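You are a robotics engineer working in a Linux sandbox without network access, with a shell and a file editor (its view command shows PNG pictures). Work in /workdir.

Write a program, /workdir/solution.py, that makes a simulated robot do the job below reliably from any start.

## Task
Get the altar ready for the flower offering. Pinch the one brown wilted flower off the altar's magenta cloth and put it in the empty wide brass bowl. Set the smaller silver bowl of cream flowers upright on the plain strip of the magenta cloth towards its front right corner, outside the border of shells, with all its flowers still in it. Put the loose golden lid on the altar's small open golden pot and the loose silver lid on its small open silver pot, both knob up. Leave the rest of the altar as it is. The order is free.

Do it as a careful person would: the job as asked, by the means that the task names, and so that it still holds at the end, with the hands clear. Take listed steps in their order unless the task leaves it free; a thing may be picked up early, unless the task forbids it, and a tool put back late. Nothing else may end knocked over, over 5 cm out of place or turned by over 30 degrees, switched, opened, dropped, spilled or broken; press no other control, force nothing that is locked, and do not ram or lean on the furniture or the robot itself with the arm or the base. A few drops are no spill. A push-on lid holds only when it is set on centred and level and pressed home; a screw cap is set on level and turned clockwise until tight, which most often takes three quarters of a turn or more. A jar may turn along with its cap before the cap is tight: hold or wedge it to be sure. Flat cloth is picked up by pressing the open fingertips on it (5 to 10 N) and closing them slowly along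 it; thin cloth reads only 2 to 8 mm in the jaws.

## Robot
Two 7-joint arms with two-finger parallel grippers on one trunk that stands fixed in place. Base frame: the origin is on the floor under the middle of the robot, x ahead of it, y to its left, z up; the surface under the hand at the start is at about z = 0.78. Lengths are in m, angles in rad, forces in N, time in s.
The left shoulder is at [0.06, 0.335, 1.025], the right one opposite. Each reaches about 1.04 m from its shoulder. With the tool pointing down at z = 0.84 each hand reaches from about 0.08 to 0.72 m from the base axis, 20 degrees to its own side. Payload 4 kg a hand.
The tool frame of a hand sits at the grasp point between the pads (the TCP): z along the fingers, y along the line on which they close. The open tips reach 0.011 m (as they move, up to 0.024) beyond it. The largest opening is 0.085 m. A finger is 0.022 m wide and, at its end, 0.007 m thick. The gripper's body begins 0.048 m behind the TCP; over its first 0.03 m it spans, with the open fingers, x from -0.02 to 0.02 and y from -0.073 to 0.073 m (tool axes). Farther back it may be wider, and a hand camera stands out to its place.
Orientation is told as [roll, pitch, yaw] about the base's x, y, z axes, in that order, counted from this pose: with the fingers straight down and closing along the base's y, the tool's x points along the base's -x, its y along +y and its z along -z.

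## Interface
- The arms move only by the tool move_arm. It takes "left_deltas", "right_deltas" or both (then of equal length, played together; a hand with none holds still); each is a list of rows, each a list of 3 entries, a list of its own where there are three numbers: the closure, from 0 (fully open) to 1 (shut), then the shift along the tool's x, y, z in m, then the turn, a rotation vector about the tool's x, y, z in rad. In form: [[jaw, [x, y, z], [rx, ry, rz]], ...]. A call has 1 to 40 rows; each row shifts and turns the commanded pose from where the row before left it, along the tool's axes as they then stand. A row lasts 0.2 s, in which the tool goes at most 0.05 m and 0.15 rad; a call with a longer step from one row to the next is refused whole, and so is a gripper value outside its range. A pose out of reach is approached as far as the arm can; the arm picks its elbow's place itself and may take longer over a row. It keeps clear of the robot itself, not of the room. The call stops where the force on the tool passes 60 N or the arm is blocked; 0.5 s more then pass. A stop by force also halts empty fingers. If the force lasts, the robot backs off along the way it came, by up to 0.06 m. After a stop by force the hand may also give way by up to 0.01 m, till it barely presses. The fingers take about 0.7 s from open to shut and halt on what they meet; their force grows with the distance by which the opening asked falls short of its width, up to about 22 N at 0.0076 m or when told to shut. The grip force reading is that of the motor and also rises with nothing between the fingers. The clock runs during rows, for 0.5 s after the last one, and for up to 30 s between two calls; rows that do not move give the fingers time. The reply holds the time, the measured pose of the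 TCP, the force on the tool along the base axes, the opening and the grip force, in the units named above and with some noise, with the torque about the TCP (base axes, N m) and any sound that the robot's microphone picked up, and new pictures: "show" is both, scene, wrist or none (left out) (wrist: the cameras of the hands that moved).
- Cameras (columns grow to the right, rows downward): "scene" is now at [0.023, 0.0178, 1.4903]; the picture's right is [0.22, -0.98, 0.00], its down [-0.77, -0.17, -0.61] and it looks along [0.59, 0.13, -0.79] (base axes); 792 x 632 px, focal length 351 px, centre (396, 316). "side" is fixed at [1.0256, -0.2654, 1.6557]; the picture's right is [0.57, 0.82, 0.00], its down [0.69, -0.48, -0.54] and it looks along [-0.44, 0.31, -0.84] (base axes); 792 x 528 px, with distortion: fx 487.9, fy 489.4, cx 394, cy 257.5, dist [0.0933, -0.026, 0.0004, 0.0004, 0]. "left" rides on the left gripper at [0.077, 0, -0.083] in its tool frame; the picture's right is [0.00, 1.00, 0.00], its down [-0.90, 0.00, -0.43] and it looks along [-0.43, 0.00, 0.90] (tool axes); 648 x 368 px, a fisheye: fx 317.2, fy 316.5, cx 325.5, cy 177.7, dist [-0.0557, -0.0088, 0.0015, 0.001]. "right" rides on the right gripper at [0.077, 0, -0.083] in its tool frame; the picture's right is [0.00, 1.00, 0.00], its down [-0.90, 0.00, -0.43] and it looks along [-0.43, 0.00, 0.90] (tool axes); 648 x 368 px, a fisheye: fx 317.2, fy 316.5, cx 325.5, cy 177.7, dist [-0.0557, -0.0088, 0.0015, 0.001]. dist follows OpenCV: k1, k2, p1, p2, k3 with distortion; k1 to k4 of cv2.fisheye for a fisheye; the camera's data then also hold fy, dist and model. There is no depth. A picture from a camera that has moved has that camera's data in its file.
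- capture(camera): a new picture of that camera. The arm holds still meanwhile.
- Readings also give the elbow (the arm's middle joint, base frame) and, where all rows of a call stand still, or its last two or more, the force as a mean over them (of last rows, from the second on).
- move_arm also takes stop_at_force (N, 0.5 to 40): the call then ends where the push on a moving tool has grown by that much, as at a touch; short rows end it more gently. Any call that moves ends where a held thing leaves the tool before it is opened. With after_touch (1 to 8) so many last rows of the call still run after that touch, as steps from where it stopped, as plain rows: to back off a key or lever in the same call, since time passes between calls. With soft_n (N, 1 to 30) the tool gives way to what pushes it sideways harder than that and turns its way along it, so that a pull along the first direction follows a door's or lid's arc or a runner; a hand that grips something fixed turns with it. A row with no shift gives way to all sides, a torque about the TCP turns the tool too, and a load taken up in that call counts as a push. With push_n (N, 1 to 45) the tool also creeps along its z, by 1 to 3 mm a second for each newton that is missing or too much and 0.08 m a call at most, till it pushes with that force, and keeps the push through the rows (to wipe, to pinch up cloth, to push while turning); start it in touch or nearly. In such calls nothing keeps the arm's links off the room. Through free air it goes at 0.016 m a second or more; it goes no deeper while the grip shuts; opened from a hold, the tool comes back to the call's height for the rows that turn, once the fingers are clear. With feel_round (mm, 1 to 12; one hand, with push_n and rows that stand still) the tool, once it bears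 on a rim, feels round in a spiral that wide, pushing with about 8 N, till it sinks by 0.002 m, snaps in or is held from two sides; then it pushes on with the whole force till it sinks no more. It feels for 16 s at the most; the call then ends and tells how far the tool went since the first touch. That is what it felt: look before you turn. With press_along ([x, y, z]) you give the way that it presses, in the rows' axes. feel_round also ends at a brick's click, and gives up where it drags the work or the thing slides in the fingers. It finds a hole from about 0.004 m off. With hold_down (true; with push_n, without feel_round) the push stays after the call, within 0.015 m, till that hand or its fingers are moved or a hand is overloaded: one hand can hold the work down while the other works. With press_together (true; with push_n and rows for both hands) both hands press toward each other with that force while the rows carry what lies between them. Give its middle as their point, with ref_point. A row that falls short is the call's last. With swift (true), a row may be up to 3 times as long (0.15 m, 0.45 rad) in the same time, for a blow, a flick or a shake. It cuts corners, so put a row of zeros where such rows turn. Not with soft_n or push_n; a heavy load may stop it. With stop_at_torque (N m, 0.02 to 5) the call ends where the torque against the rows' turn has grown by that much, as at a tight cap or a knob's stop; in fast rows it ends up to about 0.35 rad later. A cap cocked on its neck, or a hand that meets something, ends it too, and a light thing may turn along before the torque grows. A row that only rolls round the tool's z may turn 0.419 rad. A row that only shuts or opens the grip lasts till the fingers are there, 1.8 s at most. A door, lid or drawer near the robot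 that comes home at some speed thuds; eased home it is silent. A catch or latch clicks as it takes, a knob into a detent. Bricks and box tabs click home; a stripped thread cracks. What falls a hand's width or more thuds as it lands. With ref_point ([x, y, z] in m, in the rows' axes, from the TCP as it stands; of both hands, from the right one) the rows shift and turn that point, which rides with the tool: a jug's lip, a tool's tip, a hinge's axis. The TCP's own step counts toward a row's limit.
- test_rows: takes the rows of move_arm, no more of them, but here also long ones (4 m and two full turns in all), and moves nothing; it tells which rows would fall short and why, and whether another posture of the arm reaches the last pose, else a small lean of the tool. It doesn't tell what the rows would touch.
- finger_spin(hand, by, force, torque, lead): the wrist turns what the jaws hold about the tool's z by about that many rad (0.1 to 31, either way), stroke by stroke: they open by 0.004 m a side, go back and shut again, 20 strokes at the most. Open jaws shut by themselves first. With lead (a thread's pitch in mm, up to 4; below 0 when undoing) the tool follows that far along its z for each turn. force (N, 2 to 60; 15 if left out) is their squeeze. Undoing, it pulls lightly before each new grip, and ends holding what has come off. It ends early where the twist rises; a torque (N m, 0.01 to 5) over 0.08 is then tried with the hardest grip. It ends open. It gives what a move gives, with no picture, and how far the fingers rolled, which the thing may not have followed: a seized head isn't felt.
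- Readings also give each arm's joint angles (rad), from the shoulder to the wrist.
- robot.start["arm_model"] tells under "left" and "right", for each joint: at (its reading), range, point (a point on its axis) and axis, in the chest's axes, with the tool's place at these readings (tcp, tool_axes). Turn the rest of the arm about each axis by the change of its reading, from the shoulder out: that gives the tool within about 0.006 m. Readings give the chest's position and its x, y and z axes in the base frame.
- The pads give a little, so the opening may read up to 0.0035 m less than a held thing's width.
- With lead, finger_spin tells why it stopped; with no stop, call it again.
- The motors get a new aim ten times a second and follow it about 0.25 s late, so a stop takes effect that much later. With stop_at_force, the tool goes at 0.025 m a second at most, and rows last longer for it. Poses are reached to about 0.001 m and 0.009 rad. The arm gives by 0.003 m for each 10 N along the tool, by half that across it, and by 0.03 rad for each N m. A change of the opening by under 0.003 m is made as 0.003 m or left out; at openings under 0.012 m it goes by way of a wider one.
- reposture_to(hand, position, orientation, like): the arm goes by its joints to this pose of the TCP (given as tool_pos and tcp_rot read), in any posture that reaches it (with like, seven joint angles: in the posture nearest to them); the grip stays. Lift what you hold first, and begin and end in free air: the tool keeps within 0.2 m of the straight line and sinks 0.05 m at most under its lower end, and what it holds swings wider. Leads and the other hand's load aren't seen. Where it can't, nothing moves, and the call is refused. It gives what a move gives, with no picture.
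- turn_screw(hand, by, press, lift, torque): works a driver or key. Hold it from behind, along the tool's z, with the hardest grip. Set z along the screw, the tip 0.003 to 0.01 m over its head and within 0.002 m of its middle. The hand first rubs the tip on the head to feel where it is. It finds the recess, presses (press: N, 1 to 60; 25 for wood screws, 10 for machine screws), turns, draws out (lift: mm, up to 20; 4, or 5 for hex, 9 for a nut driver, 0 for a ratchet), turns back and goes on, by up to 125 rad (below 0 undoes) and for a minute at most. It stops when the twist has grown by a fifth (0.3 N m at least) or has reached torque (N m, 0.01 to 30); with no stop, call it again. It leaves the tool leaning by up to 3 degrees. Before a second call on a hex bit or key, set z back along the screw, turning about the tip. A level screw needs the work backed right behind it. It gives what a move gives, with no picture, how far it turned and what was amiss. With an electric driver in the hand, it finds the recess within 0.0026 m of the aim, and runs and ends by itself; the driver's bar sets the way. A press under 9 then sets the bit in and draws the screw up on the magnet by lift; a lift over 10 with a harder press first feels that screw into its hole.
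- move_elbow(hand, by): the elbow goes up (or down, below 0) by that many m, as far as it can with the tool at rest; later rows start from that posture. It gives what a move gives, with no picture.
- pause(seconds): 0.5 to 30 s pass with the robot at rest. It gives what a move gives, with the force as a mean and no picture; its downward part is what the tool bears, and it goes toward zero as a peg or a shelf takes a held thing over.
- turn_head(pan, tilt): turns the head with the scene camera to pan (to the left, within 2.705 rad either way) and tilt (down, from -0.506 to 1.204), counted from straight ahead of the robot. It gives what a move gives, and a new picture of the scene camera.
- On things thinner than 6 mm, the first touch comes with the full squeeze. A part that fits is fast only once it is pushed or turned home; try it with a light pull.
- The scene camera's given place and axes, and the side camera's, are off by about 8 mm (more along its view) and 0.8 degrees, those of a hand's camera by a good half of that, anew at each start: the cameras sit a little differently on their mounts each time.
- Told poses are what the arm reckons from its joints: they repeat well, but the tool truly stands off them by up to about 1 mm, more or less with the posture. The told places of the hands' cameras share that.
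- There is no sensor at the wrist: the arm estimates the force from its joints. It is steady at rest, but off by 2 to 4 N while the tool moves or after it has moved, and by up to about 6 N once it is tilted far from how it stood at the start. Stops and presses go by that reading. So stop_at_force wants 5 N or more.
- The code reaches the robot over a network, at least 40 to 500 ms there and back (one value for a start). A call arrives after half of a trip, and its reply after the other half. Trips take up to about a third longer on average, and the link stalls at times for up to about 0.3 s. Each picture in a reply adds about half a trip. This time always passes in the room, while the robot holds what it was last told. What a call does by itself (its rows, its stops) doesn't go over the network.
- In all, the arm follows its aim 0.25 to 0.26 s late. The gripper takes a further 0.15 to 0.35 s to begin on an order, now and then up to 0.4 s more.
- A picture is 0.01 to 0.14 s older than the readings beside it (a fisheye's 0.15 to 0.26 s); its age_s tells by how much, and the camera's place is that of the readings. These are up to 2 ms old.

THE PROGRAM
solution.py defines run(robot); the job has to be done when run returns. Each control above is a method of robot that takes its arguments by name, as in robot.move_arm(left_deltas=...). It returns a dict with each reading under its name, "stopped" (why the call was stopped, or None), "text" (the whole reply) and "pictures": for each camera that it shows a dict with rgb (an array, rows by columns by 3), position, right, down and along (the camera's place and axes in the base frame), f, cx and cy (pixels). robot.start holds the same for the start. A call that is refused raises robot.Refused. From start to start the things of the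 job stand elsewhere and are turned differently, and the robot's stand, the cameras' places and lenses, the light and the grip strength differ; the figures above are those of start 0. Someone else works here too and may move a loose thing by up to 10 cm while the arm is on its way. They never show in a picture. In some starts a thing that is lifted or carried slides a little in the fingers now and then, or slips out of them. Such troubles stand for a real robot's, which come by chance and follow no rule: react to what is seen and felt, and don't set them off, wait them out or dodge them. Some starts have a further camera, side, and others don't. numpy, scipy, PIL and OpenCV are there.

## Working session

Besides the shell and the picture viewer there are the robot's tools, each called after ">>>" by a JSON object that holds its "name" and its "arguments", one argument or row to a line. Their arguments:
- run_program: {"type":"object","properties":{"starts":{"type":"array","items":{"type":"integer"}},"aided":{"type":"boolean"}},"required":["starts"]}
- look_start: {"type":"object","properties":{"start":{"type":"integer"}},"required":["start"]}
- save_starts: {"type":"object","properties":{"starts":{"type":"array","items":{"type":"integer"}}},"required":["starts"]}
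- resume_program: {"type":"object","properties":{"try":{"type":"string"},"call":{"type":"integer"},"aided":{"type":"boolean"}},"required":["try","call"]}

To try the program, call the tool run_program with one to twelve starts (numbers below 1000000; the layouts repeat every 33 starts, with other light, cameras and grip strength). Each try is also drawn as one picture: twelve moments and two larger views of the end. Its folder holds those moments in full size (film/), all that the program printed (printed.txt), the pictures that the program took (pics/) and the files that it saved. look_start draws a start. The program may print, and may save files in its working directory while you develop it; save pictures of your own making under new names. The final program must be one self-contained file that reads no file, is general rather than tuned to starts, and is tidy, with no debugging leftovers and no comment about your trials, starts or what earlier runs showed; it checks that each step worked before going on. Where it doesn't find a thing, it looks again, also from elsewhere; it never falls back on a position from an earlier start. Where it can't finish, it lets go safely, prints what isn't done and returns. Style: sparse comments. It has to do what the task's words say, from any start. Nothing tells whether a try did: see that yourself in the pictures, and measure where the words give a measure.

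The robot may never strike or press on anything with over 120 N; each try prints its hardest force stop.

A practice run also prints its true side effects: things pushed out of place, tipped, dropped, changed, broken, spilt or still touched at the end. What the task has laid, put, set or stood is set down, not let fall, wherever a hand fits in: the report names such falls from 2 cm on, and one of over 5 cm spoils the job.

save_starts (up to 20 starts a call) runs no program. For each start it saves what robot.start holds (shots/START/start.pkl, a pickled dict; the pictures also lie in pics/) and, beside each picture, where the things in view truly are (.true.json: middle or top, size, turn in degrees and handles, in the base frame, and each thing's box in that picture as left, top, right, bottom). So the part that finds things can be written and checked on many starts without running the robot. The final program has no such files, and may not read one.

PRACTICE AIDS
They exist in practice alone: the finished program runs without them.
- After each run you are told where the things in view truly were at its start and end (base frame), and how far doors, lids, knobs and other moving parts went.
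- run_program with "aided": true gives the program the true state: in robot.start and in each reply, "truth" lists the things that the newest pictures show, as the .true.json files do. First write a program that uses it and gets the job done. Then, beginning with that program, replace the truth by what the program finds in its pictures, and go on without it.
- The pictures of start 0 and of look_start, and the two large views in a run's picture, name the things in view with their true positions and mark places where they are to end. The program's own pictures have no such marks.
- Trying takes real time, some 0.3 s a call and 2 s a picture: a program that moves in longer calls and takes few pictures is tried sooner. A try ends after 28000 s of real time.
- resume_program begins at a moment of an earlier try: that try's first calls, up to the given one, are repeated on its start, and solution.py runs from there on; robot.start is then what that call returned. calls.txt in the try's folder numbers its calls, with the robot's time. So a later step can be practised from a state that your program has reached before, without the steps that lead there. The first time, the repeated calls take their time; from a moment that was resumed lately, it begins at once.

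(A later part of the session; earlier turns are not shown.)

```bash
cd /workdir && ls -la . src dev runs | head -100 && cat src/a_head.py src/b_view.py
```

```text
.:
total 68
drwxr-xr-x  9 agent agent  4096 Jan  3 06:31 .
drwxr-xr-x 22 root  root   4096 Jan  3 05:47 ..
drwxr-xr-x  2 agent agent  4096 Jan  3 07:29 __pycache__
drwxr-xr-x  2 agent agent  4096 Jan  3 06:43 dev
drwxr-xr-x  2 agent agent  4096 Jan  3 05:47 pics
drwxr-xr-x 20 agent agent  4096 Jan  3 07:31 runs
drwxr-xr-x 42 agent agent  4096 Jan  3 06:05 shots
-rw-r--r--  1 agent agent 32130 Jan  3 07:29 solution.py
drwxr-xr-x  2 agent agent  4096 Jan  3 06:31 src
drwxr-xr-x  3 agent agent  4096 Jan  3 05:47 start0

dev:
total 48
drwxr-xr-x 2 agent agent 4096 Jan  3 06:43 .
drwxr-xr-x 9 agent agent 4096 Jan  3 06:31 ..
-rw-r--r-- 1 agent agent 2258 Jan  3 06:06 base0.py
-rw-r--r-- 1 agent agent 2477 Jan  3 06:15 base1.py
-rw-r--r-- 1 agent agent 3996 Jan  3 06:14 cam.py
-rw-r--r-- 1 agent agent  184 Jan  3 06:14 fix0.npy
-rw-r--r-- 1 agent agent  176 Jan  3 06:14 fix0r.npy
-rwxr-xr-x 1 agent agent  374 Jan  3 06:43 lg.sh
-rw-r--r-- 1 agent agent  967 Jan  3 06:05 mont.py
-rw-r--r-- 1 agent agent  314 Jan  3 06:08 pk.py
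-rw-r--r-- 1 agent agent  745 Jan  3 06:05 summ.py
-rw-r--r-- 1 agent agent  542 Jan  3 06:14 zoom.py

runs:
total 80
drwxr-xr-x 20 agent agent 4096 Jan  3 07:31 .
drwxr-xr-x  9 agent agent 4096 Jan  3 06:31 ..
drwxr-xr-x  4 agent agent 4096 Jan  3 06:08 003_start0
drwxr-xr-x  4 agent agent 4096 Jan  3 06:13 004_start0
drwxr-xr-x  4 agent agent 4096 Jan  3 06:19 005_start0
drwxr-xr-x  4 agent agent 4096 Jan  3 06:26 006_start0
drwxr-xr-x  4 agent agent 4096 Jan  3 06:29 007_start0
drwxr-xr-x  4 agent agent 4096 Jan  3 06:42 008_start1
drwxr-xr-x  4 agent agent 4096 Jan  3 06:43 008_start16
drwxr-xr-x  4 agent agent 4096 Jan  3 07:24 009_start1
drwxr-xr-x  4 agent agent 4096 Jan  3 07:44 010_start11
drwxr-xr-x  4 agent agent 4096 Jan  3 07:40 010_start13
drwxr-xr-x  4 agent agent 4096 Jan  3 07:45 010_start15
drwxr-xr-x  4 agent agent 4096 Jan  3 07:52 010_start2
drwxr-xr-x  4 agent agent 4096 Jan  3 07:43 010_start25
drwxr-xr-x  4 agent agent 4096 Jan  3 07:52 010_start3
drwxr-xr-x  4 agent agent 4096 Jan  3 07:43 010_start4
drwxr-xr-x  4 agent agent 4096 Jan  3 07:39 010_start5
drwxr-xr-x  4 agent agent 4096 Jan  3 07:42 010_start7
drwxr-xr-x  4 agent agent 4096 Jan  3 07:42 010_start9

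src:
total 52
drwxr-xr-x 2 agent agent  4096 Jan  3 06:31 .
drwxr-xr-x 9 agent agent  4096 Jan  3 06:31 ..
-rw-r--r-- 1 agent agent  1806 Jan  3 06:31 a_head.py
-rw-r--r-- 1 agent agent  6136 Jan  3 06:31 b_view.py
-rw-r--r-- 1 agent agent   634 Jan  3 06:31 cheat.py
-rw-r--r-- 1 agent agent  6032 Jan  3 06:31 d_arm.py
-rw-r--r-- 1 agent agent 14270 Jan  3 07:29 e_job.py
-rw-r--r-- 1 agent agent  3252 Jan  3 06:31 harness.py
"""Gets the altar ready: wilted flower into the brass bowl, flower bowl onto the cloth, lids onto their pots."""
from collections import namedtuple

import cv2
import numpy as np
from scipy import ndimage
from scipy.optimize import least_squares
from scipy.spatial.transform import Rotation

UP = np.array([0.0, 0.0, 1.0])
COUNTER = 0.78
CLOTH = COUNTER + 0.075
POT_RIM = CLOTH + 0.0255

FULL_OPENING = 0.085
WRIST_TO_TCP = 0.3095
WRIST_RANGE = (0.275, 0.727)
CAMERA_IN_TOOL = np.array([0.077, 0.0, -0.083])
CAMERA_PITCH = 0.445

# Round things: the radius and height of the rim, and the whole height.
Shape = namedtuple("Shape", "radius rim height")
SHAPES = {
    "wilted flower": Shape(0.010, 0.004, 0.006),
    "brass bowl": Shape(0.054, 0.043, 0.044),
    "flower bowl": Shape(0.0345, 0.034, 0.035),
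    "golden lid": Shape(0.0225, 0.004, 0.0245),
    "silver lid": Shape(0.021, 0.004, 0.039),
    "golden pot": Shape(0.026, 0.025, 0.026),
    "silver pot": Shape(0.020, 0.025, 0.026),
}
KNOB_RADIUS = 0.004
PLUG_DEPTH = 0.0035


class Setback(Exception):
    """A step did not go as planned."""


def at_height(point, z):
    return np.array([point[0], point[1], z])


def apart(a, b):
    return float(np.hypot(a[0] - b[0], a[1] - b[1]))


def turn2d(angle):
    return np.array([[np.cos(angle), -np.sin(angle)], [np.sin(angle), np.cos(angle)]])


def attitude(heading, tilt):
    """Tool axes with the fingers leaning from straight down towards the heading, camera on top."""
    ch, sh, ct, st = np.cos(heading), np.sin(heading), np.cos(tilt), np.sin(tilt)
    return np.array([[ct * ch, sh, st * ch], [ct * sh, -ch, st * sh], [st, 0.0, -ct]])


def tip_length(opening):
    """How far the fingertips reach beyond the TCP."""
    return np.sqrt(0.057 ** 2 - (opening / 2 - 0.006) ** 2) - 0.0328


# ---------------------------------------------------------------- pictures

class View:
    """A picture with its camera's geometry; a hand's picture also knows what the fingers hide."""

    def __init__(self, picture, mount=np.zeros(6), tool=None):
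        axes = Rotation.from_matrix(np.column_stack([picture[k] for k in ("right", "down", "along")])).as_matrix()
        self.picture, self.tool = picture, tool
        self.rgb = picture["rgb"]
        self.position = picture["position"] + axes @ mount[:3]
        self.axes = axes @ Rotation.from_rotvec(mount[3:6]).as_matrix()
        self.focal = np.array([picture["f"], picture.get("fy", picture["f"])])
        self.centre = np.array([picture["cx"], picture["cy"]])

    def _radius(self, angle):
        if self.picture.get("model") == "fisheye":
            return angle * np.polyval([*self.picture["dist"][::-1], 1.0], angle ** 2)
        return np.tan(np.minimum(angle, 1.4))

    def project(self, points):
        local = (np.asarray(points) - self.position) @ self.axes
        off = np.hypot(local[..., 0], local[..., 1]) + 1e-12
        scale = self._radius(np.arctan2(off, local[..., 2])) / off
        return self.centre + self.focal * local[..., :2] * scale[..., None]

    def on_plane(self, pixels, z):
        flat = (np.asarray(pixels) - self.centre) / self.focal
        off = np.linalg.norm(flat, axis=-1, keepdims=True) + 1e-12
        angles = np.linspace(0.0, 1.3, 1000)
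        angle = np.interp(off, self._radius(angles), angles)
        rays = np.concatenate([flat / off * np.sin(angle), np.cos(angle)], axis=-1) @ self.axes.T
        return self.position + rays * (z - self.position[2]) / rays[..., 2:]

    def _behind_fingers(self, points):
        tcp, axes, opening = self.tool
        eye, local = (self.position - tcp) @ axes, (points - tcp) @ axes
        tip = tip_length(opening) + 0.001
        hidden = np.zeros(points.shape[:-1], bool)
        for x, front in ((0.021, -0.012), (0.012, tip), (0.0, tip), (-0.012, tip)):
            share = (eye[0] - x) / np.maximum(eye[0] - local[..., 0], 1e-6)
            y = np.abs(eye[1] + share * (local[..., 1] - eye[1]))
            z = eye[2] + share * (local[..., 2] - eye[2])
            inner = opening / 2 - 0.002 + np.minimum(z + 0.018, 0.0)
            outer = opening / 2 + 0.009 + 0.55 * (tip - z)
            hidden |= (share < 1) & (z < front) & (y > inner) & (y < outer)
        return hidden

    def sample(self, points):
        """The colours at a grid of points, and which of these are in sight."""
        pixels = self.project(points).astype(np.float32)
        u, v = pixels[..., 0], pixels[..., 1]
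        rows, columns = self.rgb.shape[:2]
        seen = (u > 1) & (u < columns - 2) & (v > 1) & (v < rows - 2)
        if self.tool is not None:
            seen &= np.linalg.norm((pixels - self.centre) / self.focal, axis=-1) < 0.97
            seen &= ~self._behind_fingers(points)
        return cv2.remap(self.rgb.astype(np.float32), u, v, cv2.INTER_LINEAR), seen


class Plan:
    """A view redrawn to scale, as seen from above, on the level plane through a point."""

    def __init__(self, view, middle, reach, step):
        self.middle, self.step, self.half = np.asarray(middle, float), step, int(round(reach / step))
        self.points = self.place(*np.indices((2 * self.half + 1,) * 2))
        self.rgb, self.seen = view.sample(self.points)

    def place(self, row, column):
        row, column = np.asarray(row, float), np.asarray(column, float)
        return self.middle + self.step * np.stack([self.half - row, self.half - column, 0 * row], axis=-1)


def matching_spots(first, second):
    """Pairs of places in two plans that show the same patch of texture."""
    patch, play = 16, 24
    textures = []
    for plan in (first, second):
        grey = plan.rgb.mean(axis=2)
        textures.append(cv2.GaussianBlur(grey, (0, 0), 1) - cv2.GaussianBlur(grey, (0, 0), 5))
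    shared = ndimage.minimum_filter(first.seen & second.seen, 2 * patch + 5)
    span = patch + play
    pairs = []
    for i in range(span, len(shared) - span, patch):
        for j in range(span, len(shared) - span, patch):
            if not shared[i, j]:
                continue
            fit = cv2.matchTemplate(textures[1][i - span:i + span + 1, j - span:j + span + 1],
                                    textures[0][i - patch:i + patch + 1, j - patch:j + patch + 1],
                                    cv2.TM_CCOEFF_NORMED)
            _, best, _, (x, y) = cv2.minMaxLoc(fit)
            if best < 0.6 or not (0 < x < 2 * play and 0 < y < 2 * play):
                continue
            peak = fit[y - 1:y + 2, x - 1:x + 2]
            slope = np.array([peak[2, 1] - peak[0, 1], peak[1, 2] - peak[1, 0]]) / 2
            mixed = (peak[2, 0] + peak[0, 2] - peak[2, 2] - peak[0, 0]) / 4
            curve = np.array([[2 * best - peak[2, 1] - peak[0, 1], mixed], [mixed, 2 * best - peak[1, 2] - peak[1, 0]]])
            if np.linalg.eigvalsh(curve)[0] > 0.03:
                di, dj = np.array([y, x]) - play + np.linalg.solve(curve, slope)
                pairs.append((first.place(i, j), second.place(i + di, j + dj)))
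    return np.array(pairs).reshape(-1, 2, 3)


def fit_mount(views, spot):
    """The shift and turn of a hand's camera that make its views of the counter agree, or None."""
    plans = [Plan(view, spot, 0.24, 0.001) for view in views]
    links = []
    for a in range(len(views)):
        for b in range(a):
            pairs = matching_spots(plans[a], plans[b])
            links.append((a, b, views[a].project(pairs[:, 0]), views[b].project(pairs[:, 1])))

    def misfit(mount):
        moved = [View(view.picture, mount) for view in views]
        gaps = [moved[a].on_plane(pa, COUNTER) - moved[b].on_plane(pb, COUNTER) for a, b, pa, pb in links]
        return np.concatenate([np.concatenate(gaps)[:, :2].ravel() / 0.0005, mount / 0.008])

    fit = least_squares(misfit, np.zeros(6), loss="soft_l1", x_scale=0.001)
    fit = least_squares(misfit, fit.x, loss="cauchy", x_scale=0.001)
    return fit.x if np.sum(np.abs(fit.fun) < 2) > 100 else None
```

```bash
cd /workdir && cat src/d_arm.py src/e_job.py
```

```text
# ---------------------------------------------------------------- arms

class Block:
    """An upright obstacle: a rectangle on the plan, grown by a radius, up to a height."""

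    def __init__(self, middle, top, radius=0.0, half=(0.0, 0.0), yaw=0.0):
        self.middle, self.top, self.radius = np.array(middle[:2], float), top, radius
        self.half, self.yaw = np.array(half, float), yaw

    def local(self, points):
        return (np.asarray(points)[..., :2] - self.middle) @ turn2d(self.yaw)

    def place(self, x, y, z):
        return at_height(self.middle + turn2d(self.yaw) @ [x, y], z)

    def beside(self, xs, ys, top):
        """A block that spans these ranges along this one's axes."""
        return Block(self.place(np.mean(xs), np.mean(ys), 0.0), top, 0.0, (np.ptp(xs) / 2, np.ptp(ys) / 2), self.yaw)

    def distance(self, points):
        return np.linalg.norm(np.maximum(np.abs(self.local(points)) - self.half, 0.0), axis=-1) - self.radius


def hand_balls(tcp, axes, opening):
    """Centres and radii of balls that enclose the fingers, the camera and the wrist."""
    balls = [(0, 0, -0.11, 0.048), (-0.05, 0, -0.11, 0.024), (0.085, 0, -0.095, 0.028), (0, 0, -0.055, 0.02),
             (0, 0, -0.18, 0.05), (0, 0, -0.25, 0.05), (0, 0, -WRIST_TO_TCP, 0.06)]
    for side in (-1, 1):
        balls += [(0, side * opening / 2, tip_length(opening) - 0.01, 0.012),
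                  (0, side * (opening / 2 + 0.01), -0.018, 0.016),
                  (0, side * 0.05, -0.065, 0.023), (0.055, side * 0.025, -0.15, 0.03)]
    balls = np.array(balls)
    return tcp + balls[:, :3] @ axes.T, balls[:, 3]


def clearance(tcp, axes, opening, blocks):
    centres, radii = hand_balls(tcp, axes, opening)
    gaps = [np.hypot(np.maximum(block.distance(centres), 0), np.maximum(centres[:, 2] - block.top, 0)) - radii
            for block in blocks]
    return float(np.min(gaps, initial=1.0))


def between(start, end, share):
    """The pose that share of the way from one pose to another."""
    turn = Rotation.from_matrix(start[1].T @ end[1]).as_rotvec()
    return start[0] + share * (end[0] - start[0]), start[1] @ Rotation.from_rotvec(share * turn).as_matrix()


def angle_between(a, b):
    return float(Rotation.from_matrix(a.T @ b).magnitude())


class Arm:
    def __init__(self, robot, hand):
        self.robot, self.hand = robot, hand
        self.side = 1 if hand == "left" else -1
        self.shoulder = np.add(robot.start["chest position"], robot.start["arm_model"][hand]["point"][1])
        self.mount = np.zeros(6)
        self.width = FULL_OPENING
        self._note(robot.start)
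        self.aim = (self.tcp, self.axes)

    def _note(self, reply):
        self.tcp = np.array(reply[f"{self.hand}_tool_pos"])
        self.axes = Rotation.from_euler("xyz", reply[f"{self.hand}_tcp_rot"]).as_matrix() @ np.diag([-1.0, 1.0, -1.0])
        self.joints = np.array(reply[f"{self.hand}_joint angles"])
        self.opening = reply[f"{self.hand}_opening"]

    def bearing(self, point):
        return float(np.arctan2(point[1] - self.shoulder[1], point[0] - self.shoulder[0]))

    def stretch(self, tcp, axes):
        return float(np.linalg.norm(tcp - WRIST_TO_TCP * axes[:, 2] - self.shoulder))

    def reaches(self, tcp, axes):
        return WRIST_RANGE[0] < self.stretch(tcp, axes) < WRIST_RANGE[1]

    def holds(self):
        return self.opening > self.width + 0.001

    def _play(self, poses, **options):
        """Runs through poses, one to a row; tells whether the last was reached."""
        for first in range(0, len(poses), 40):
            rows = []
            for tcp, axes in poses[first:first + 40]:
                shift = self.aim[1].T @ (tcp - self.aim[0])
                turn = Rotation.from_matrix(self.aim[1].T @ axes).as_rotvec()
                rows.append([float(1 - self.width / FULL_OPENING), shift.tolist(), turn.tolist()])
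                self.aim = (tcp, axes)
            reply = self.robot.move_arm(**{f"{self.hand}_deltas": rows}, **options)
            self._note(reply)
            short = np.linalg.norm(self.tcp - self.aim[0]) > 0.006 or angle_between(self.axes, self.aim[1]) > 0.04
            if reply["stopped"] or short:
                self.aim = (self.tcp, self.axes)
                return False
        return True

    def follow(self, poses, speed=0.2):
        """Goes through poses, starting and ending gently."""
        poses = [self.aim, *poses]
        costs = [max(np.linalg.norm(b[0] - a[0]) / (0.2 * speed), angle_between(a[1], b[1]) / 0.14, 1e-6)
                 for a, b in zip(poses, poses[1:])]
        marks = np.concatenate([[0.0], np.cumsum(costs)])
        count = int(np.ceil(marks[-1])) + 2
        pace = np.minimum(np.minimum(np.arange(1, count + 1), np.arange(count, 0, -1)), 3)
        rows = []
        for mark in np.cumsum(pace) / pace.sum() * marks[-1]:
            leg = min(np.searchsorted(marks, mark) - 1, len(costs) - 1)
            rows.append(between(poses[leg], poses[leg + 1], (mark - marks[leg]) / costs[leg]))
        return self._play(rows)

    def move(self, tcp, axes=None, speed=0.2):
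        return self.follow([(np.asarray(tcp, float), self.aim[1] if axes is None else axes)], speed)

    def shift(self, by, speed=0.1):
        return self.move(self.aim[0] + by, speed=speed)

    def feel(self, tcp, step=0.004, force=6.0):
        """Goes straight and slowly to a place; tells whether something was touched on the way."""
        axes = self.aim[1]
        count = max(int(np.ceil(np.linalg.norm(tcp - self.aim[0]) / step)), 1)
        rows = [between(self.aim, (tcp, axes), (i + 1) / count) for i in range(count)]
        return not self._play(rows, stop_at_force=force)

    def grip(self, width):
        self.width = width
        self._play([self.aim] * 3)

    def look(self):
        self._note(self.robot.pause(seconds=0.5))
        picture = self.robot.capture(camera=self.hand)["pictures"][self.hand]
        return View(picture, self.mount, (self.tcp, self.axes, self.opening))


# ---------------------------------------------------------------- the job

class Job:
    def __init__(self, robot):
        self.robot = robot
        self.left, self.right = Arm(robot, "left"), Arm(robot, "right")
        self.altar = None
        self.border = None
        self.ornaments = []
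        self.places = {}

    # ---- getting about

    def flanks(self):
        """Room kept free for the wall to the altar's left and the rack before its right corner."""
        deep, wide = self.altar.half
        return [self.altar.beside((-deep - 0.09, deep), (wide + 0.14, wide + 0.26), COUNTER + 2.0),
                self.altar.beside((-deep - 0.23, -deep - 0.07), (-wide - 0.3, -wide + 0.05), COUNTER + 0.245)]

    def low_blocks(self, without=()):
        deep, wide = self.altar.half
        blocks = [self.altar, self.altar.beside((-deep - 0.13, deep), (wide + 0.04, wide + 0.14), COUNTER + 0.05)]
        if self.border is not None:
            blocks += [self.border, Block(self.border.middle, CLOTH + 0.08, 0.095)]
        for name, place in self.places.items():
            if name not in without:
                blocks.append(Block(place, place[2] + SHAPES[name].height, SHAPES[name].radius))
        return blocks + self.ornaments

    def hub(self, z):
        """A place over the open counter before the altar."""
        return self.altar.place(-self.altar.half[0] - 0.2, 0.1, z)

    def safe_height(self, tcp, axes, opening, load, blocks):
        """The lowest height of the TCP at which the hand and its load pass over what stands here."""
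        centres, radii = hand_balls(tcp, axes, opening)
        lowest = centres[:, 2] - radii
        if load is not None:
            name, foot = load
            centres = np.vstack([centres, tcp + axes @ foot])
            radii, lowest = np.append(radii, SHAPES[name].radius), np.append(lowest, centres[-1, 2])
        floor = np.full(len(radii), COUNTER + 0.018)
        for block in blocks:
            floor = np.maximum(floor, block.top - 2.0 * np.maximum(block.distance(centres) - radii - 0.012, 0.0))
        return tcp[2] + np.max(floor + 0.012 - lowest)

    def travel(self, arm, tcp, axes, load=None):
        """Takes the hand to a pose, or as near above it as is clear, over low things and round tall ones."""
        blocks = self.low_blocks(without=load[:1] if load else ())
        opening = max(arm.width, arm.opening)

        def route(*stops):
            poses = []
            for a, b in zip(stops, stops[1:]):
                count = int(max(apart(a[0], b[0]) / 0.01, angle_between(a[1], b[1]) / 0.05)) + 2
                for share in np.linspace(0, 1, count):
                    point, turned = between(a, b, share)
                    z = max(point[2], self.safe_height(point, turned, opening, load, blocks))
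                    poses.append((at_height(point, z), turned))
            return poses

        def room(poses):
            return min(min(clearance(*pose, opening, self.flanks()), arm.stretch(*pose) - 0.245) for pose in poses)

        poses = route(arm.aim, (tcp, axes))
        if room(poses) < min(0.015, room([poses[0], poses[-1]]) - 0.002):
            hub = self.hub(min(arm.aim[0][2], tcp[2]))
            poses = max(poses, route(arm.aim, (hub, arm.aim[1]), (hub, axes), (tcp, axes)), key=room)
        arrived = arm.follow(poses, 0.1 if load else 0.2)
        if load and not arm.holds():
            raise Setback(f"the {load[0]} slipped out of the fingers")
        if not arrived:
            raise Setback(f"the {arm.hand} hand did not get where it should")

    def choose_attitude(self, arm, point, in_tool, tilts, opening, without):
        """The attitude that brings a point of the tool to a place with the most room and the least twist."""
        blocks = self.flanks() + self.low_blocks(without)
        blocks = [block for block in blocks if block is not self.altar or point[2] < CLOTH]
        options = []
        for tilt in tilts:
            for swing in np.radians(np.arange(-100, 101, 10)):
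                axes = attitude(arm.bearing(point) + swing, tilt)
                tcp = point - axes @ in_tool
                poses = [tcp, tcp + 0.03 * UP - 0.04 * axes[:, 2]]
                if all(arm.reaches(pose, axes) for pose in poses):
                    room = min(clearance(pose, axes, opening, blocks) for pose in poses)
                    options.append((100 * min(room, 0.015) - 0.3 * abs(swing) - 2 * abs(tilt - tilts[0]), axes))
        if not options:
            raise Setback(f"the {without[0]} is out of reach")
        return max(options, key=lambda option: option[0])[1]

    def park(self, arm):
        tcp, axes = arm.shoulder + [0.27, arm.side * 0.1, 0.1], attitude(0.0, 0.1)
        self.travel(arm, self.hub(tcp[2]), axes)
        arm.move(tcp)

    # ---- looking

    def make_way(self, arm):
        """Takes a hand out of the head's view and turns its camera to the front."""
        tcp = arm.shoulder + [0.27, arm.side * 0.1, 0.1]
        heading = np.arctan2(arm.axes[1, 0], arm.axes[0, 0]) % (2 * np.pi)
        if arm.side * arm.joints[6] > 0:
            heading -= 2 * np.pi
        arm.follow([(at_height(arm.tcp, max(tcp[2], arm.tcp[2])), arm.axes),
                    (tcp, attitude(heading / 2, 0.0)), (tcp, attitude(0.0, 0.1))])

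    def head_view(self, pan, tilt):
        self.robot.turn_head(pan=pan, tilt=tilt)
        return View(self.robot.capture(camera="scene")["pictures"]["scene"])

    def locate_altar(self):
        for pan, tilt in ((0.0, 0.75), (0.35, 0.6), (-0.35, 0.6)):
            self.altar = find_altar(self.head_view(pan, tilt))
            if self.altar is not None:
                return
        raise Setback("the altar is not in sight")

    def calibrate(self, arm):
        """Finds how the hand's camera really sits by viewing the counter from several sides."""
        spot, views = self.hub(COUNTER), []
        self.travel(arm, at_height(spot, arm.tcp[2]), arm.aim[1])
        for height in (0.17, 0.2):
            for swing, tilt, rise in ((-1.5, 0.4, 0.0), (0.0, 0.0, 0.0), (0.0, 0.55, 0.07), (1.5, 0.4, 0.0)):
                axes = attitude(arm.bearing(spot) + swing, tilt)
                ahead = at_height(axes[:, 0], 0.0)
                self.travel(arm, spot + (height + rise) * UP - 0.1 * (tilt - 0.2) * ahead, axes)
                views.append(arm.look())
            mount = fit_mount(views, spot)
            if mount is not None:
                arm.mount = mount
                return

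    def view_from(self, arm, x, y, height, tilt=CAMERA_PITCH):
        """A picture from over a place that is given from the middle of the altar's front edge."""
        axes = attitude(self.altar.yaw, tilt)
        arm.width = FULL_OPENING
        self.travel(arm, self.altar.place(x - self.altar.half[0], y, COUNTER + height) - axes @ CAMERA_IN_TOOL, axes)
        return arm.look()

    def survey(self, arm):
        y = 0.2 if arm is self.left else 0.0
        for x, height, tilt in ((-0.27, 0.33, 0.15), (-0.2, 0.33, CAMERA_PITCH), (-0.03, 0.47, 0.6)):
            view = self.view_from(arm, x, y - (0.12 if x > -0.1 and arm is self.right else 0.0), height, tilt)
            for name in SHAPES:
                place = find(view, name, self.altar)
                if place is not None:
                    self.places[name] = place
        self.border, self.ornaments, self.goal = find_border(view, self.altar)

    def close_in(self, arm, name, pose_for, load=None):
        """Moves to where a thing is seen well and looks until it is where it was thought to be."""
        for _ in range(4):
            thought = self.places[name]
            tcp, axes = pose_for(thought)
            self.travel(arm, tcp, axes, load)
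            view = arm.look()
            place = find(view, name, self.altar, thought)
            if place is None:
                arm.shift(0.08 * UP - 0.06 * axes[:, 2])
                place = find(arm.look(), name, self.altar, thought)
                if place is None:
                    break
                self.places[name] = place
                continue
            self.places[name] = place
            if apart(place, thought) < 0.012:
                return place, axes, view
        raise Setback(f"the {name} is not where it was")

    # ---- handling

    def set_down(self, arm, tcp, slack):
        """Lowers the load to a place until it bears; gives how far above that place it came to rest."""
        arm.move(at_height(tcp, arm.aim[0][2]), speed=0.05)
        if not arm.feel(tcp + 0.008 * UP):
            arm.feel(tcp - slack * UP, 0.001, 5.0)
        return arm.tcp[2] - tcp[2]

    def clear_flower(self):
        arm, name = self.right, "wilted flower"
        tips = np.array([0.0, 0.0, tip_length(0.02)])
        arm.width = 0.032

        def over_flower(place):
            axes = self.choose_attitude(arm, place, tips, np.arange(0.05, 0.8, 0.05), arm.width, (name,))
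            return place - axes @ tips + 0.03 * UP, axes

        place, axes, _ = self.close_in(arm, name, over_flower)
        tcp = place - axes @ tips + 0.011 * axes[2, 0] * UP
        self.set_down(arm, tcp, 0.004)
        arm.shift(0.0015 * UP)
        arm.grip(0.0175)
        if not arm.holds():
            raise Setback("the pinch missed the flower")
        load = (name, axes.T @ (place - arm.tcp))

        def over_bowl(place):
            axes = self.choose_attitude(arm, place, tips, (0.2, 0.1, 0.3, 0.4), 0.03, ("brass bowl", name))
            return place - axes @ tips + 0.075 * UP - 0.02 * axes[:, 0], axes

        place, axes, _ = self.close_in(arm, "brass bowl", over_bowl, load)
        tcp = place + 0.011 * UP - axes @ tips
        arm.follow([(at_height(tcp, arm.aim[0][2]), axes), (tcp + 0.02 * UP, axes)], 0.1)
        arm.feel(tcp)
        arm.grip(0.03)
        self.places[name] = place
        arm.shift(0.07 * UP)
        arm.look()

    def set_bowl(self):
        arm, name = self.right, "flower bowl"
        grasp = (SHAPES[name].rim - 0.002) * UP
        bearing = arm.bearing(self.goal)
        tilt = next(t for t in np.arange(0.15, 1.0, 0.05)
                    if arm.reaches(self.goal + grasp + 0.04 * UP, attitude(bearing + 0.3, t)))
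        arm.width = FULL_OPENING

        def over_bowl(place):
            axes = self.choose_attitude(arm, place + grasp, np.zeros(3), (tilt,), FULL_OPENING, (name,))
            return place + grasp - 0.05 * axes[:, 2], axes

        place, axes, _ = self.close_in(arm, name, over_bowl)
        arm.move(at_height(place, arm.aim[0][2]))
        if arm.feel(place + grasp):
            raise Setback("the fingers met something on their way round the flower bowl")
        arm.grip(0.0)
        if not 0.06 < arm.opening < 0.076:
            raise Setback("the grip missed the flower bowl")
        load = (name, axes.T @ (place - arm.tcp))
        axes = self.choose_attitude(arm, self.goal + grasp, np.zeros(3), (tilt,), FULL_OPENING, (name,))
        self.travel(arm, self.goal + grasp + 0.02 * UP, axes, load)
        foot = held_foot(arm.look(), *load)
        self.set_down(arm, self.goal - axes @ foot, 0.008)
        arm.grip(FULL_OPENING)
        self.places[name] = self.goal
        arm.shift(-0.06 * axes[:, 2])
        arm.look()

    def cover(self, metal):
        arm, lid, pot = self.left, f"{metal} lid", f"{metal} pot"
        knob = (SHAPES[lid].height - KNOB_RADIUS) * UP
        in_tool = np.array([0.0, 0.0, tip_length(2 * KNOB_RADIUS) - (0.0035 if metal == "golden" else 0.007)])
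        seat = at_height(self.places[pot], POT_RIM - PLUG_DEPTH)
        for tilt in np.arange(0.3 if metal == 'golden' else 0.4, 1.2, 0.02):
            axes = attitude(arm.bearing(seat), tilt)
            if arm.reaches(seat + knob + 0.02 * UP - axes @ in_tool, axes):
                break
        if tilt > 0.8:
            in_tool[0] = -0.004
        arm.width = 0.05

        def over_lid(place):
            axes = self.choose_attitude(arm, place + knob, in_tool, (tilt,), 0.03, (lid,))
            return place + knob - axes @ in_tool - 0.045 * axes[:, 2], axes

        place, axes, _ = self.close_in(arm, lid, over_lid)
        tcp = place + knob - axes @ in_tool
        arm.width = 0.024
        arm.move(at_height(tcp, arm.aim[0][2]))
        if arm.feel(tcp):
            raise Setback(f"the fingers met something on their way to the {lid}")
        arm.grip(0.0)
        if not 0.005 < arm.opening < 0.012:
            raise Setback(f"the grip missed the {lid}'s knob")
        load = (lid, axes.T @ (place - arm.tcp))
        arm.look()

        def before_pot(place):
            axes = attitude(arm.bearing(place), tilt)
            back = at_height(axes[:, 0], 0.0) / np.cos(tilt) * np.interp(tilt, (0.6, 1.0), (0.05, 0.09))
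            return at_height(place, POT_RIM + 0.015) - back - axes @ load[1], axes

        place, axes, view = self.close_in(arm, pot, before_pot, load)
        foot = held_foot(view, *load)
        seat = at_height(place, POT_RIM - PLUG_DEPTH)
        self.travel(arm, seat + 0.015 * UP - axes @ foot, axes, load)
        foot = held_foot(arm.look(), lid, foot)
        arm.move(at_height(seat - axes @ foot, arm.aim[0][2]))
        arm.feel(seat + 0.007 * UP - axes @ foot)
        arm.feel(seat + 0.002 * UP - axes @ foot, 0.001, 5.0)
        arm.grip(0.056)
        self.places[lid] = seat
        arm.look()
        arm.shift(0.02 * UP - 0.02 * axes[:, 2])

    def attempt(self, arm, step, *arguments):
        for _ in range(3):
            try:
                return step(*arguments)
            except Setback as setback:
                print(setback)
                arm.look()
                arm.shift(0.03 * UP - 0.03 * arm.axes[:, 2])
                self.survey(arm)


def run(robot):
    job = Job(robot)
    job.make_way(job.left)
    job.make_way(job.right)
    job.locate_altar()
    job.calibrate(job.right)
    job.survey(job.right)
    job.attempt(job.right, job.clear_flower)
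    job.attempt(job.right, job.set_bowl)
    job.park(job.right)
    job.calibrate(job.left)
    job.survey(job.left)
    job.attempt(job.left, job.cover, "silver")
    job.attempt(job.left, job.cover, "golden")
    job.view_from(job.left, -0.03, 0.1, 0.47, 0.6)
    job.park(job.left)
```

```bash
cd /workdir && cat src/harness.py src/cheat.py dev/lg.sh dev/mont.py dev/pk.py
```

```text
# ================= development harness =================
import pickle as _pickle, inspect as _inspect, time as _time
_NAMES = {"wilted flower": "wilted jasmine flower", "brass bowl": "brass offering bowl", "flower bowl": "small flower bowl",
          "golden lid": "golden turmeric pot lid", "silver lid": "silver kumkum pot lid",
          "golden pot": "golden turmeric pot", "silver pot": "silver kumkum pot"}
_S = dict(truth=None, n=0, calls=0, last={})
_log = open("log.txt", "w")
_print = print
def print(*a):
    _print(*a); _print("PRINT", *a, file=_log, flush=True)
def _where():
    return [f.function for f in _inspect.stack()[2:12] if f.function in dir(Job) + dir(Arm) and not f.function.startswith("_")]
class _Spy:
    def __init__(s, robot):
        s._r = robot; s.start = robot.start; s.Refused = robot.Refused
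        s._see(robot.start)
    def _see(s, r):
        if r.get("truth") is None: return
        _S["truth"] = r["truth"]
        for t in r["truth"]:
            if t["name"] == "magenta cloth": _S["goal"] = np.array(t["top"])
            if t["name"] in _NAMES.values():
                v = (t["centre"], t["tilt"], t["foot_top_z"])
                if _S["last"].get(t["name"]) != v: _print("      T", t["name"], *v, file=_log)
                _S["last"][t["name"]] = v
    def __getattr__(s, k):
        def call(**kw):
            r = getattr(s._r, k)(**kw); _S["calls"] += 1
            h = "left" if "left_deltas" in kw else "right" if "right_deltas" in kw else kw.get("hand")
            if h and k != "test_rows":
                extra = [l for l in r["text"].split("\n") if not l.startswith(("left_", "right_", "clock", "chest", "head", "left joints", "right joints"))]
                _print(_S["calls"], r["clock"], "<".join(_where()[:3]), h[0], len(kw.get(h + "_deltas", [])), r[h + "_tool_pos"], "w", r[h + "_opening"], "g", r[h + "_grip_force"],
                       "F", r[h + "_wrist_force"], "q", np.round(r[h + "_joint angles"], 1).tolist(), " | ".join(extra)[:170], file=_log, flush=True)
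            s._see(r)
            return r
        return call
def _keep(view, hand):
    w = _where()
    _pickle.dump(dict(picture=view.picture, tool=view.tool, hand=hand, truth=_S["truth"], last=dict(_S["last"]), goal=_S.get("goal"), where=w, call=_S["calls"],
                      mount=_S.get(hand, np.zeros(6)), places=dict(_S["job"].places)), open("v%03d.pkl" % _S["n"], "wb"))
    _print("   VIEW", _S["n"], hand, "<".join(w[:3]), file=_log, flush=True)
    view.truth = _S["truth"]; _S["n"] += 1
    return view
_look, _head, _init, _run, _set_down = Arm.look, Job.head_view, Job.__init__, run, Job.set_down
def _look2(self):
    _S[self.hand] = self.mount
    return _keep(_look(self), self.hand)
def _init2(self, robot):
    _S["job"] = self; _init(self, robot)
def _set_down2(self, *a, **k):
    r = _set_down(self, *a, **k); _print("   REST", r, file=_log); return r
Arm.look, Job.__init__, Job.set_down = _look2, _init2, _set_down2
Job.head_view = lambda self, *a: _keep(_head(self, *a), "scene")
def run(robot):
    _run(_Spy(robot))
    _print("CPU", _time.process_time(), "mounts", np.round(_S["job"].left.mount * 1000, 1), np.round(_S["job"].right.mount * 1000, 1), file=_log, flush=True)

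def find(view, name, altar, near=None):
    for t in view.truth:
        if t["name"] == _NAMES[name]: return at_height(t["centre"], t["foot_top_z"][0])
def find_altar(view):
    return Block(_S["goal"] + [0.077, 0.197, 0], CLOTH, 0.0, (0.182, 0.265), -0.035)
def find_border(view, altar):
    g = _S["goal"]
    return Block(g + [0.086, 0.213, 0], CLOTH + 0.012, 0.0, (0.155, 0.16), -0.035), [Block(g + [0.166, 0.41, 0], CLOTH + 0.072, 0.02), Block(g + [0.135, -0.005, 0], CLOTH + 0.05, 0.047)], g
def held_foot(view, name, foot):
    p = find(view, name, None)
    return foot if p is None else view.tool[1].T @ (p - view.tool[0])
#!/bin/bash
# usage: lg.sh run from to : compact log lines between two call numbers
awk -v a=$2 -v b=$3 '/^[0-9]/{n=$1} n>=a&&n<=b' runs/$1/log.txt | sed -e 's/stopped in row \([0-9]*\) ([a-z]* hand): the force on the tool changed.*/TOUCH \1/' -e 's/ jasmine//;s/ turmeric//;s/ kumkum//;s/follow<//;s/, / /g' | { if [ -z "$4" ]; then sed 's/ q \[[^]]*\]//'; else cat; fi; }
import sys, cv2, numpy as np
def mont(files, out, cols=2, scale=1.0, crop=None, labels=None):
    ims=[]
    for i,f in enumerate(files):
        im=cv2.imread(f) if isinstance(f,str) else f.copy()
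        if crop: im=im[crop[1]:crop[3],crop[0]:crop[2]]
        if scale!=1: im=cv2.resize(im,None,fx=scale,fy=scale,interpolation=cv2.INTER_CUBIC if scale>1 else cv2.INTER_AREA)
        im=np.ascontiguousarray(im)
        t=labels[i] if labels else (f[-28:] if isinstance(f,str) else '')
        cv2.putText(im,t,(3,12),0,0.4,(0,0,0),3); cv2.putText(im,t,(3,12),0,0.4,(0,255,255),1)
        ims.append(im)
    h=max(i.shape[0] for i in ims); w=max(i.shape[1] for i in ims)
    rows=(len(ims)+cols-1)//cols
    M=np.zeros((rows*h,cols*w,3),np.uint8)
    for k,im in enumerate(ims): M[k//cols*h:k//cols*h+im.shape[0],k%cols*w:k%cols*w+im.shape[1]]=im
    cv2.imwrite(out,M)
if __name__=='__main__':
    mont(sys.argv[4:],sys.argv[1],int(sys.argv[2]),float(sys.argv[3]))
import sys,pickle,cv2,os
sys.path.insert(0,os.path.dirname(__file__))
from mont import mont
def load(f): return pickle.load(open(f,'rb'))
if __name__=='__main__':
    out,cols,scale,d=sys.argv[1:5]
    n=sys.argv[5:]
    mont([load(f'{d}/{k}.pkl')['rgb'][:,:,::-1] for k in n],out,int(cols),float(scale),labels=n)
```

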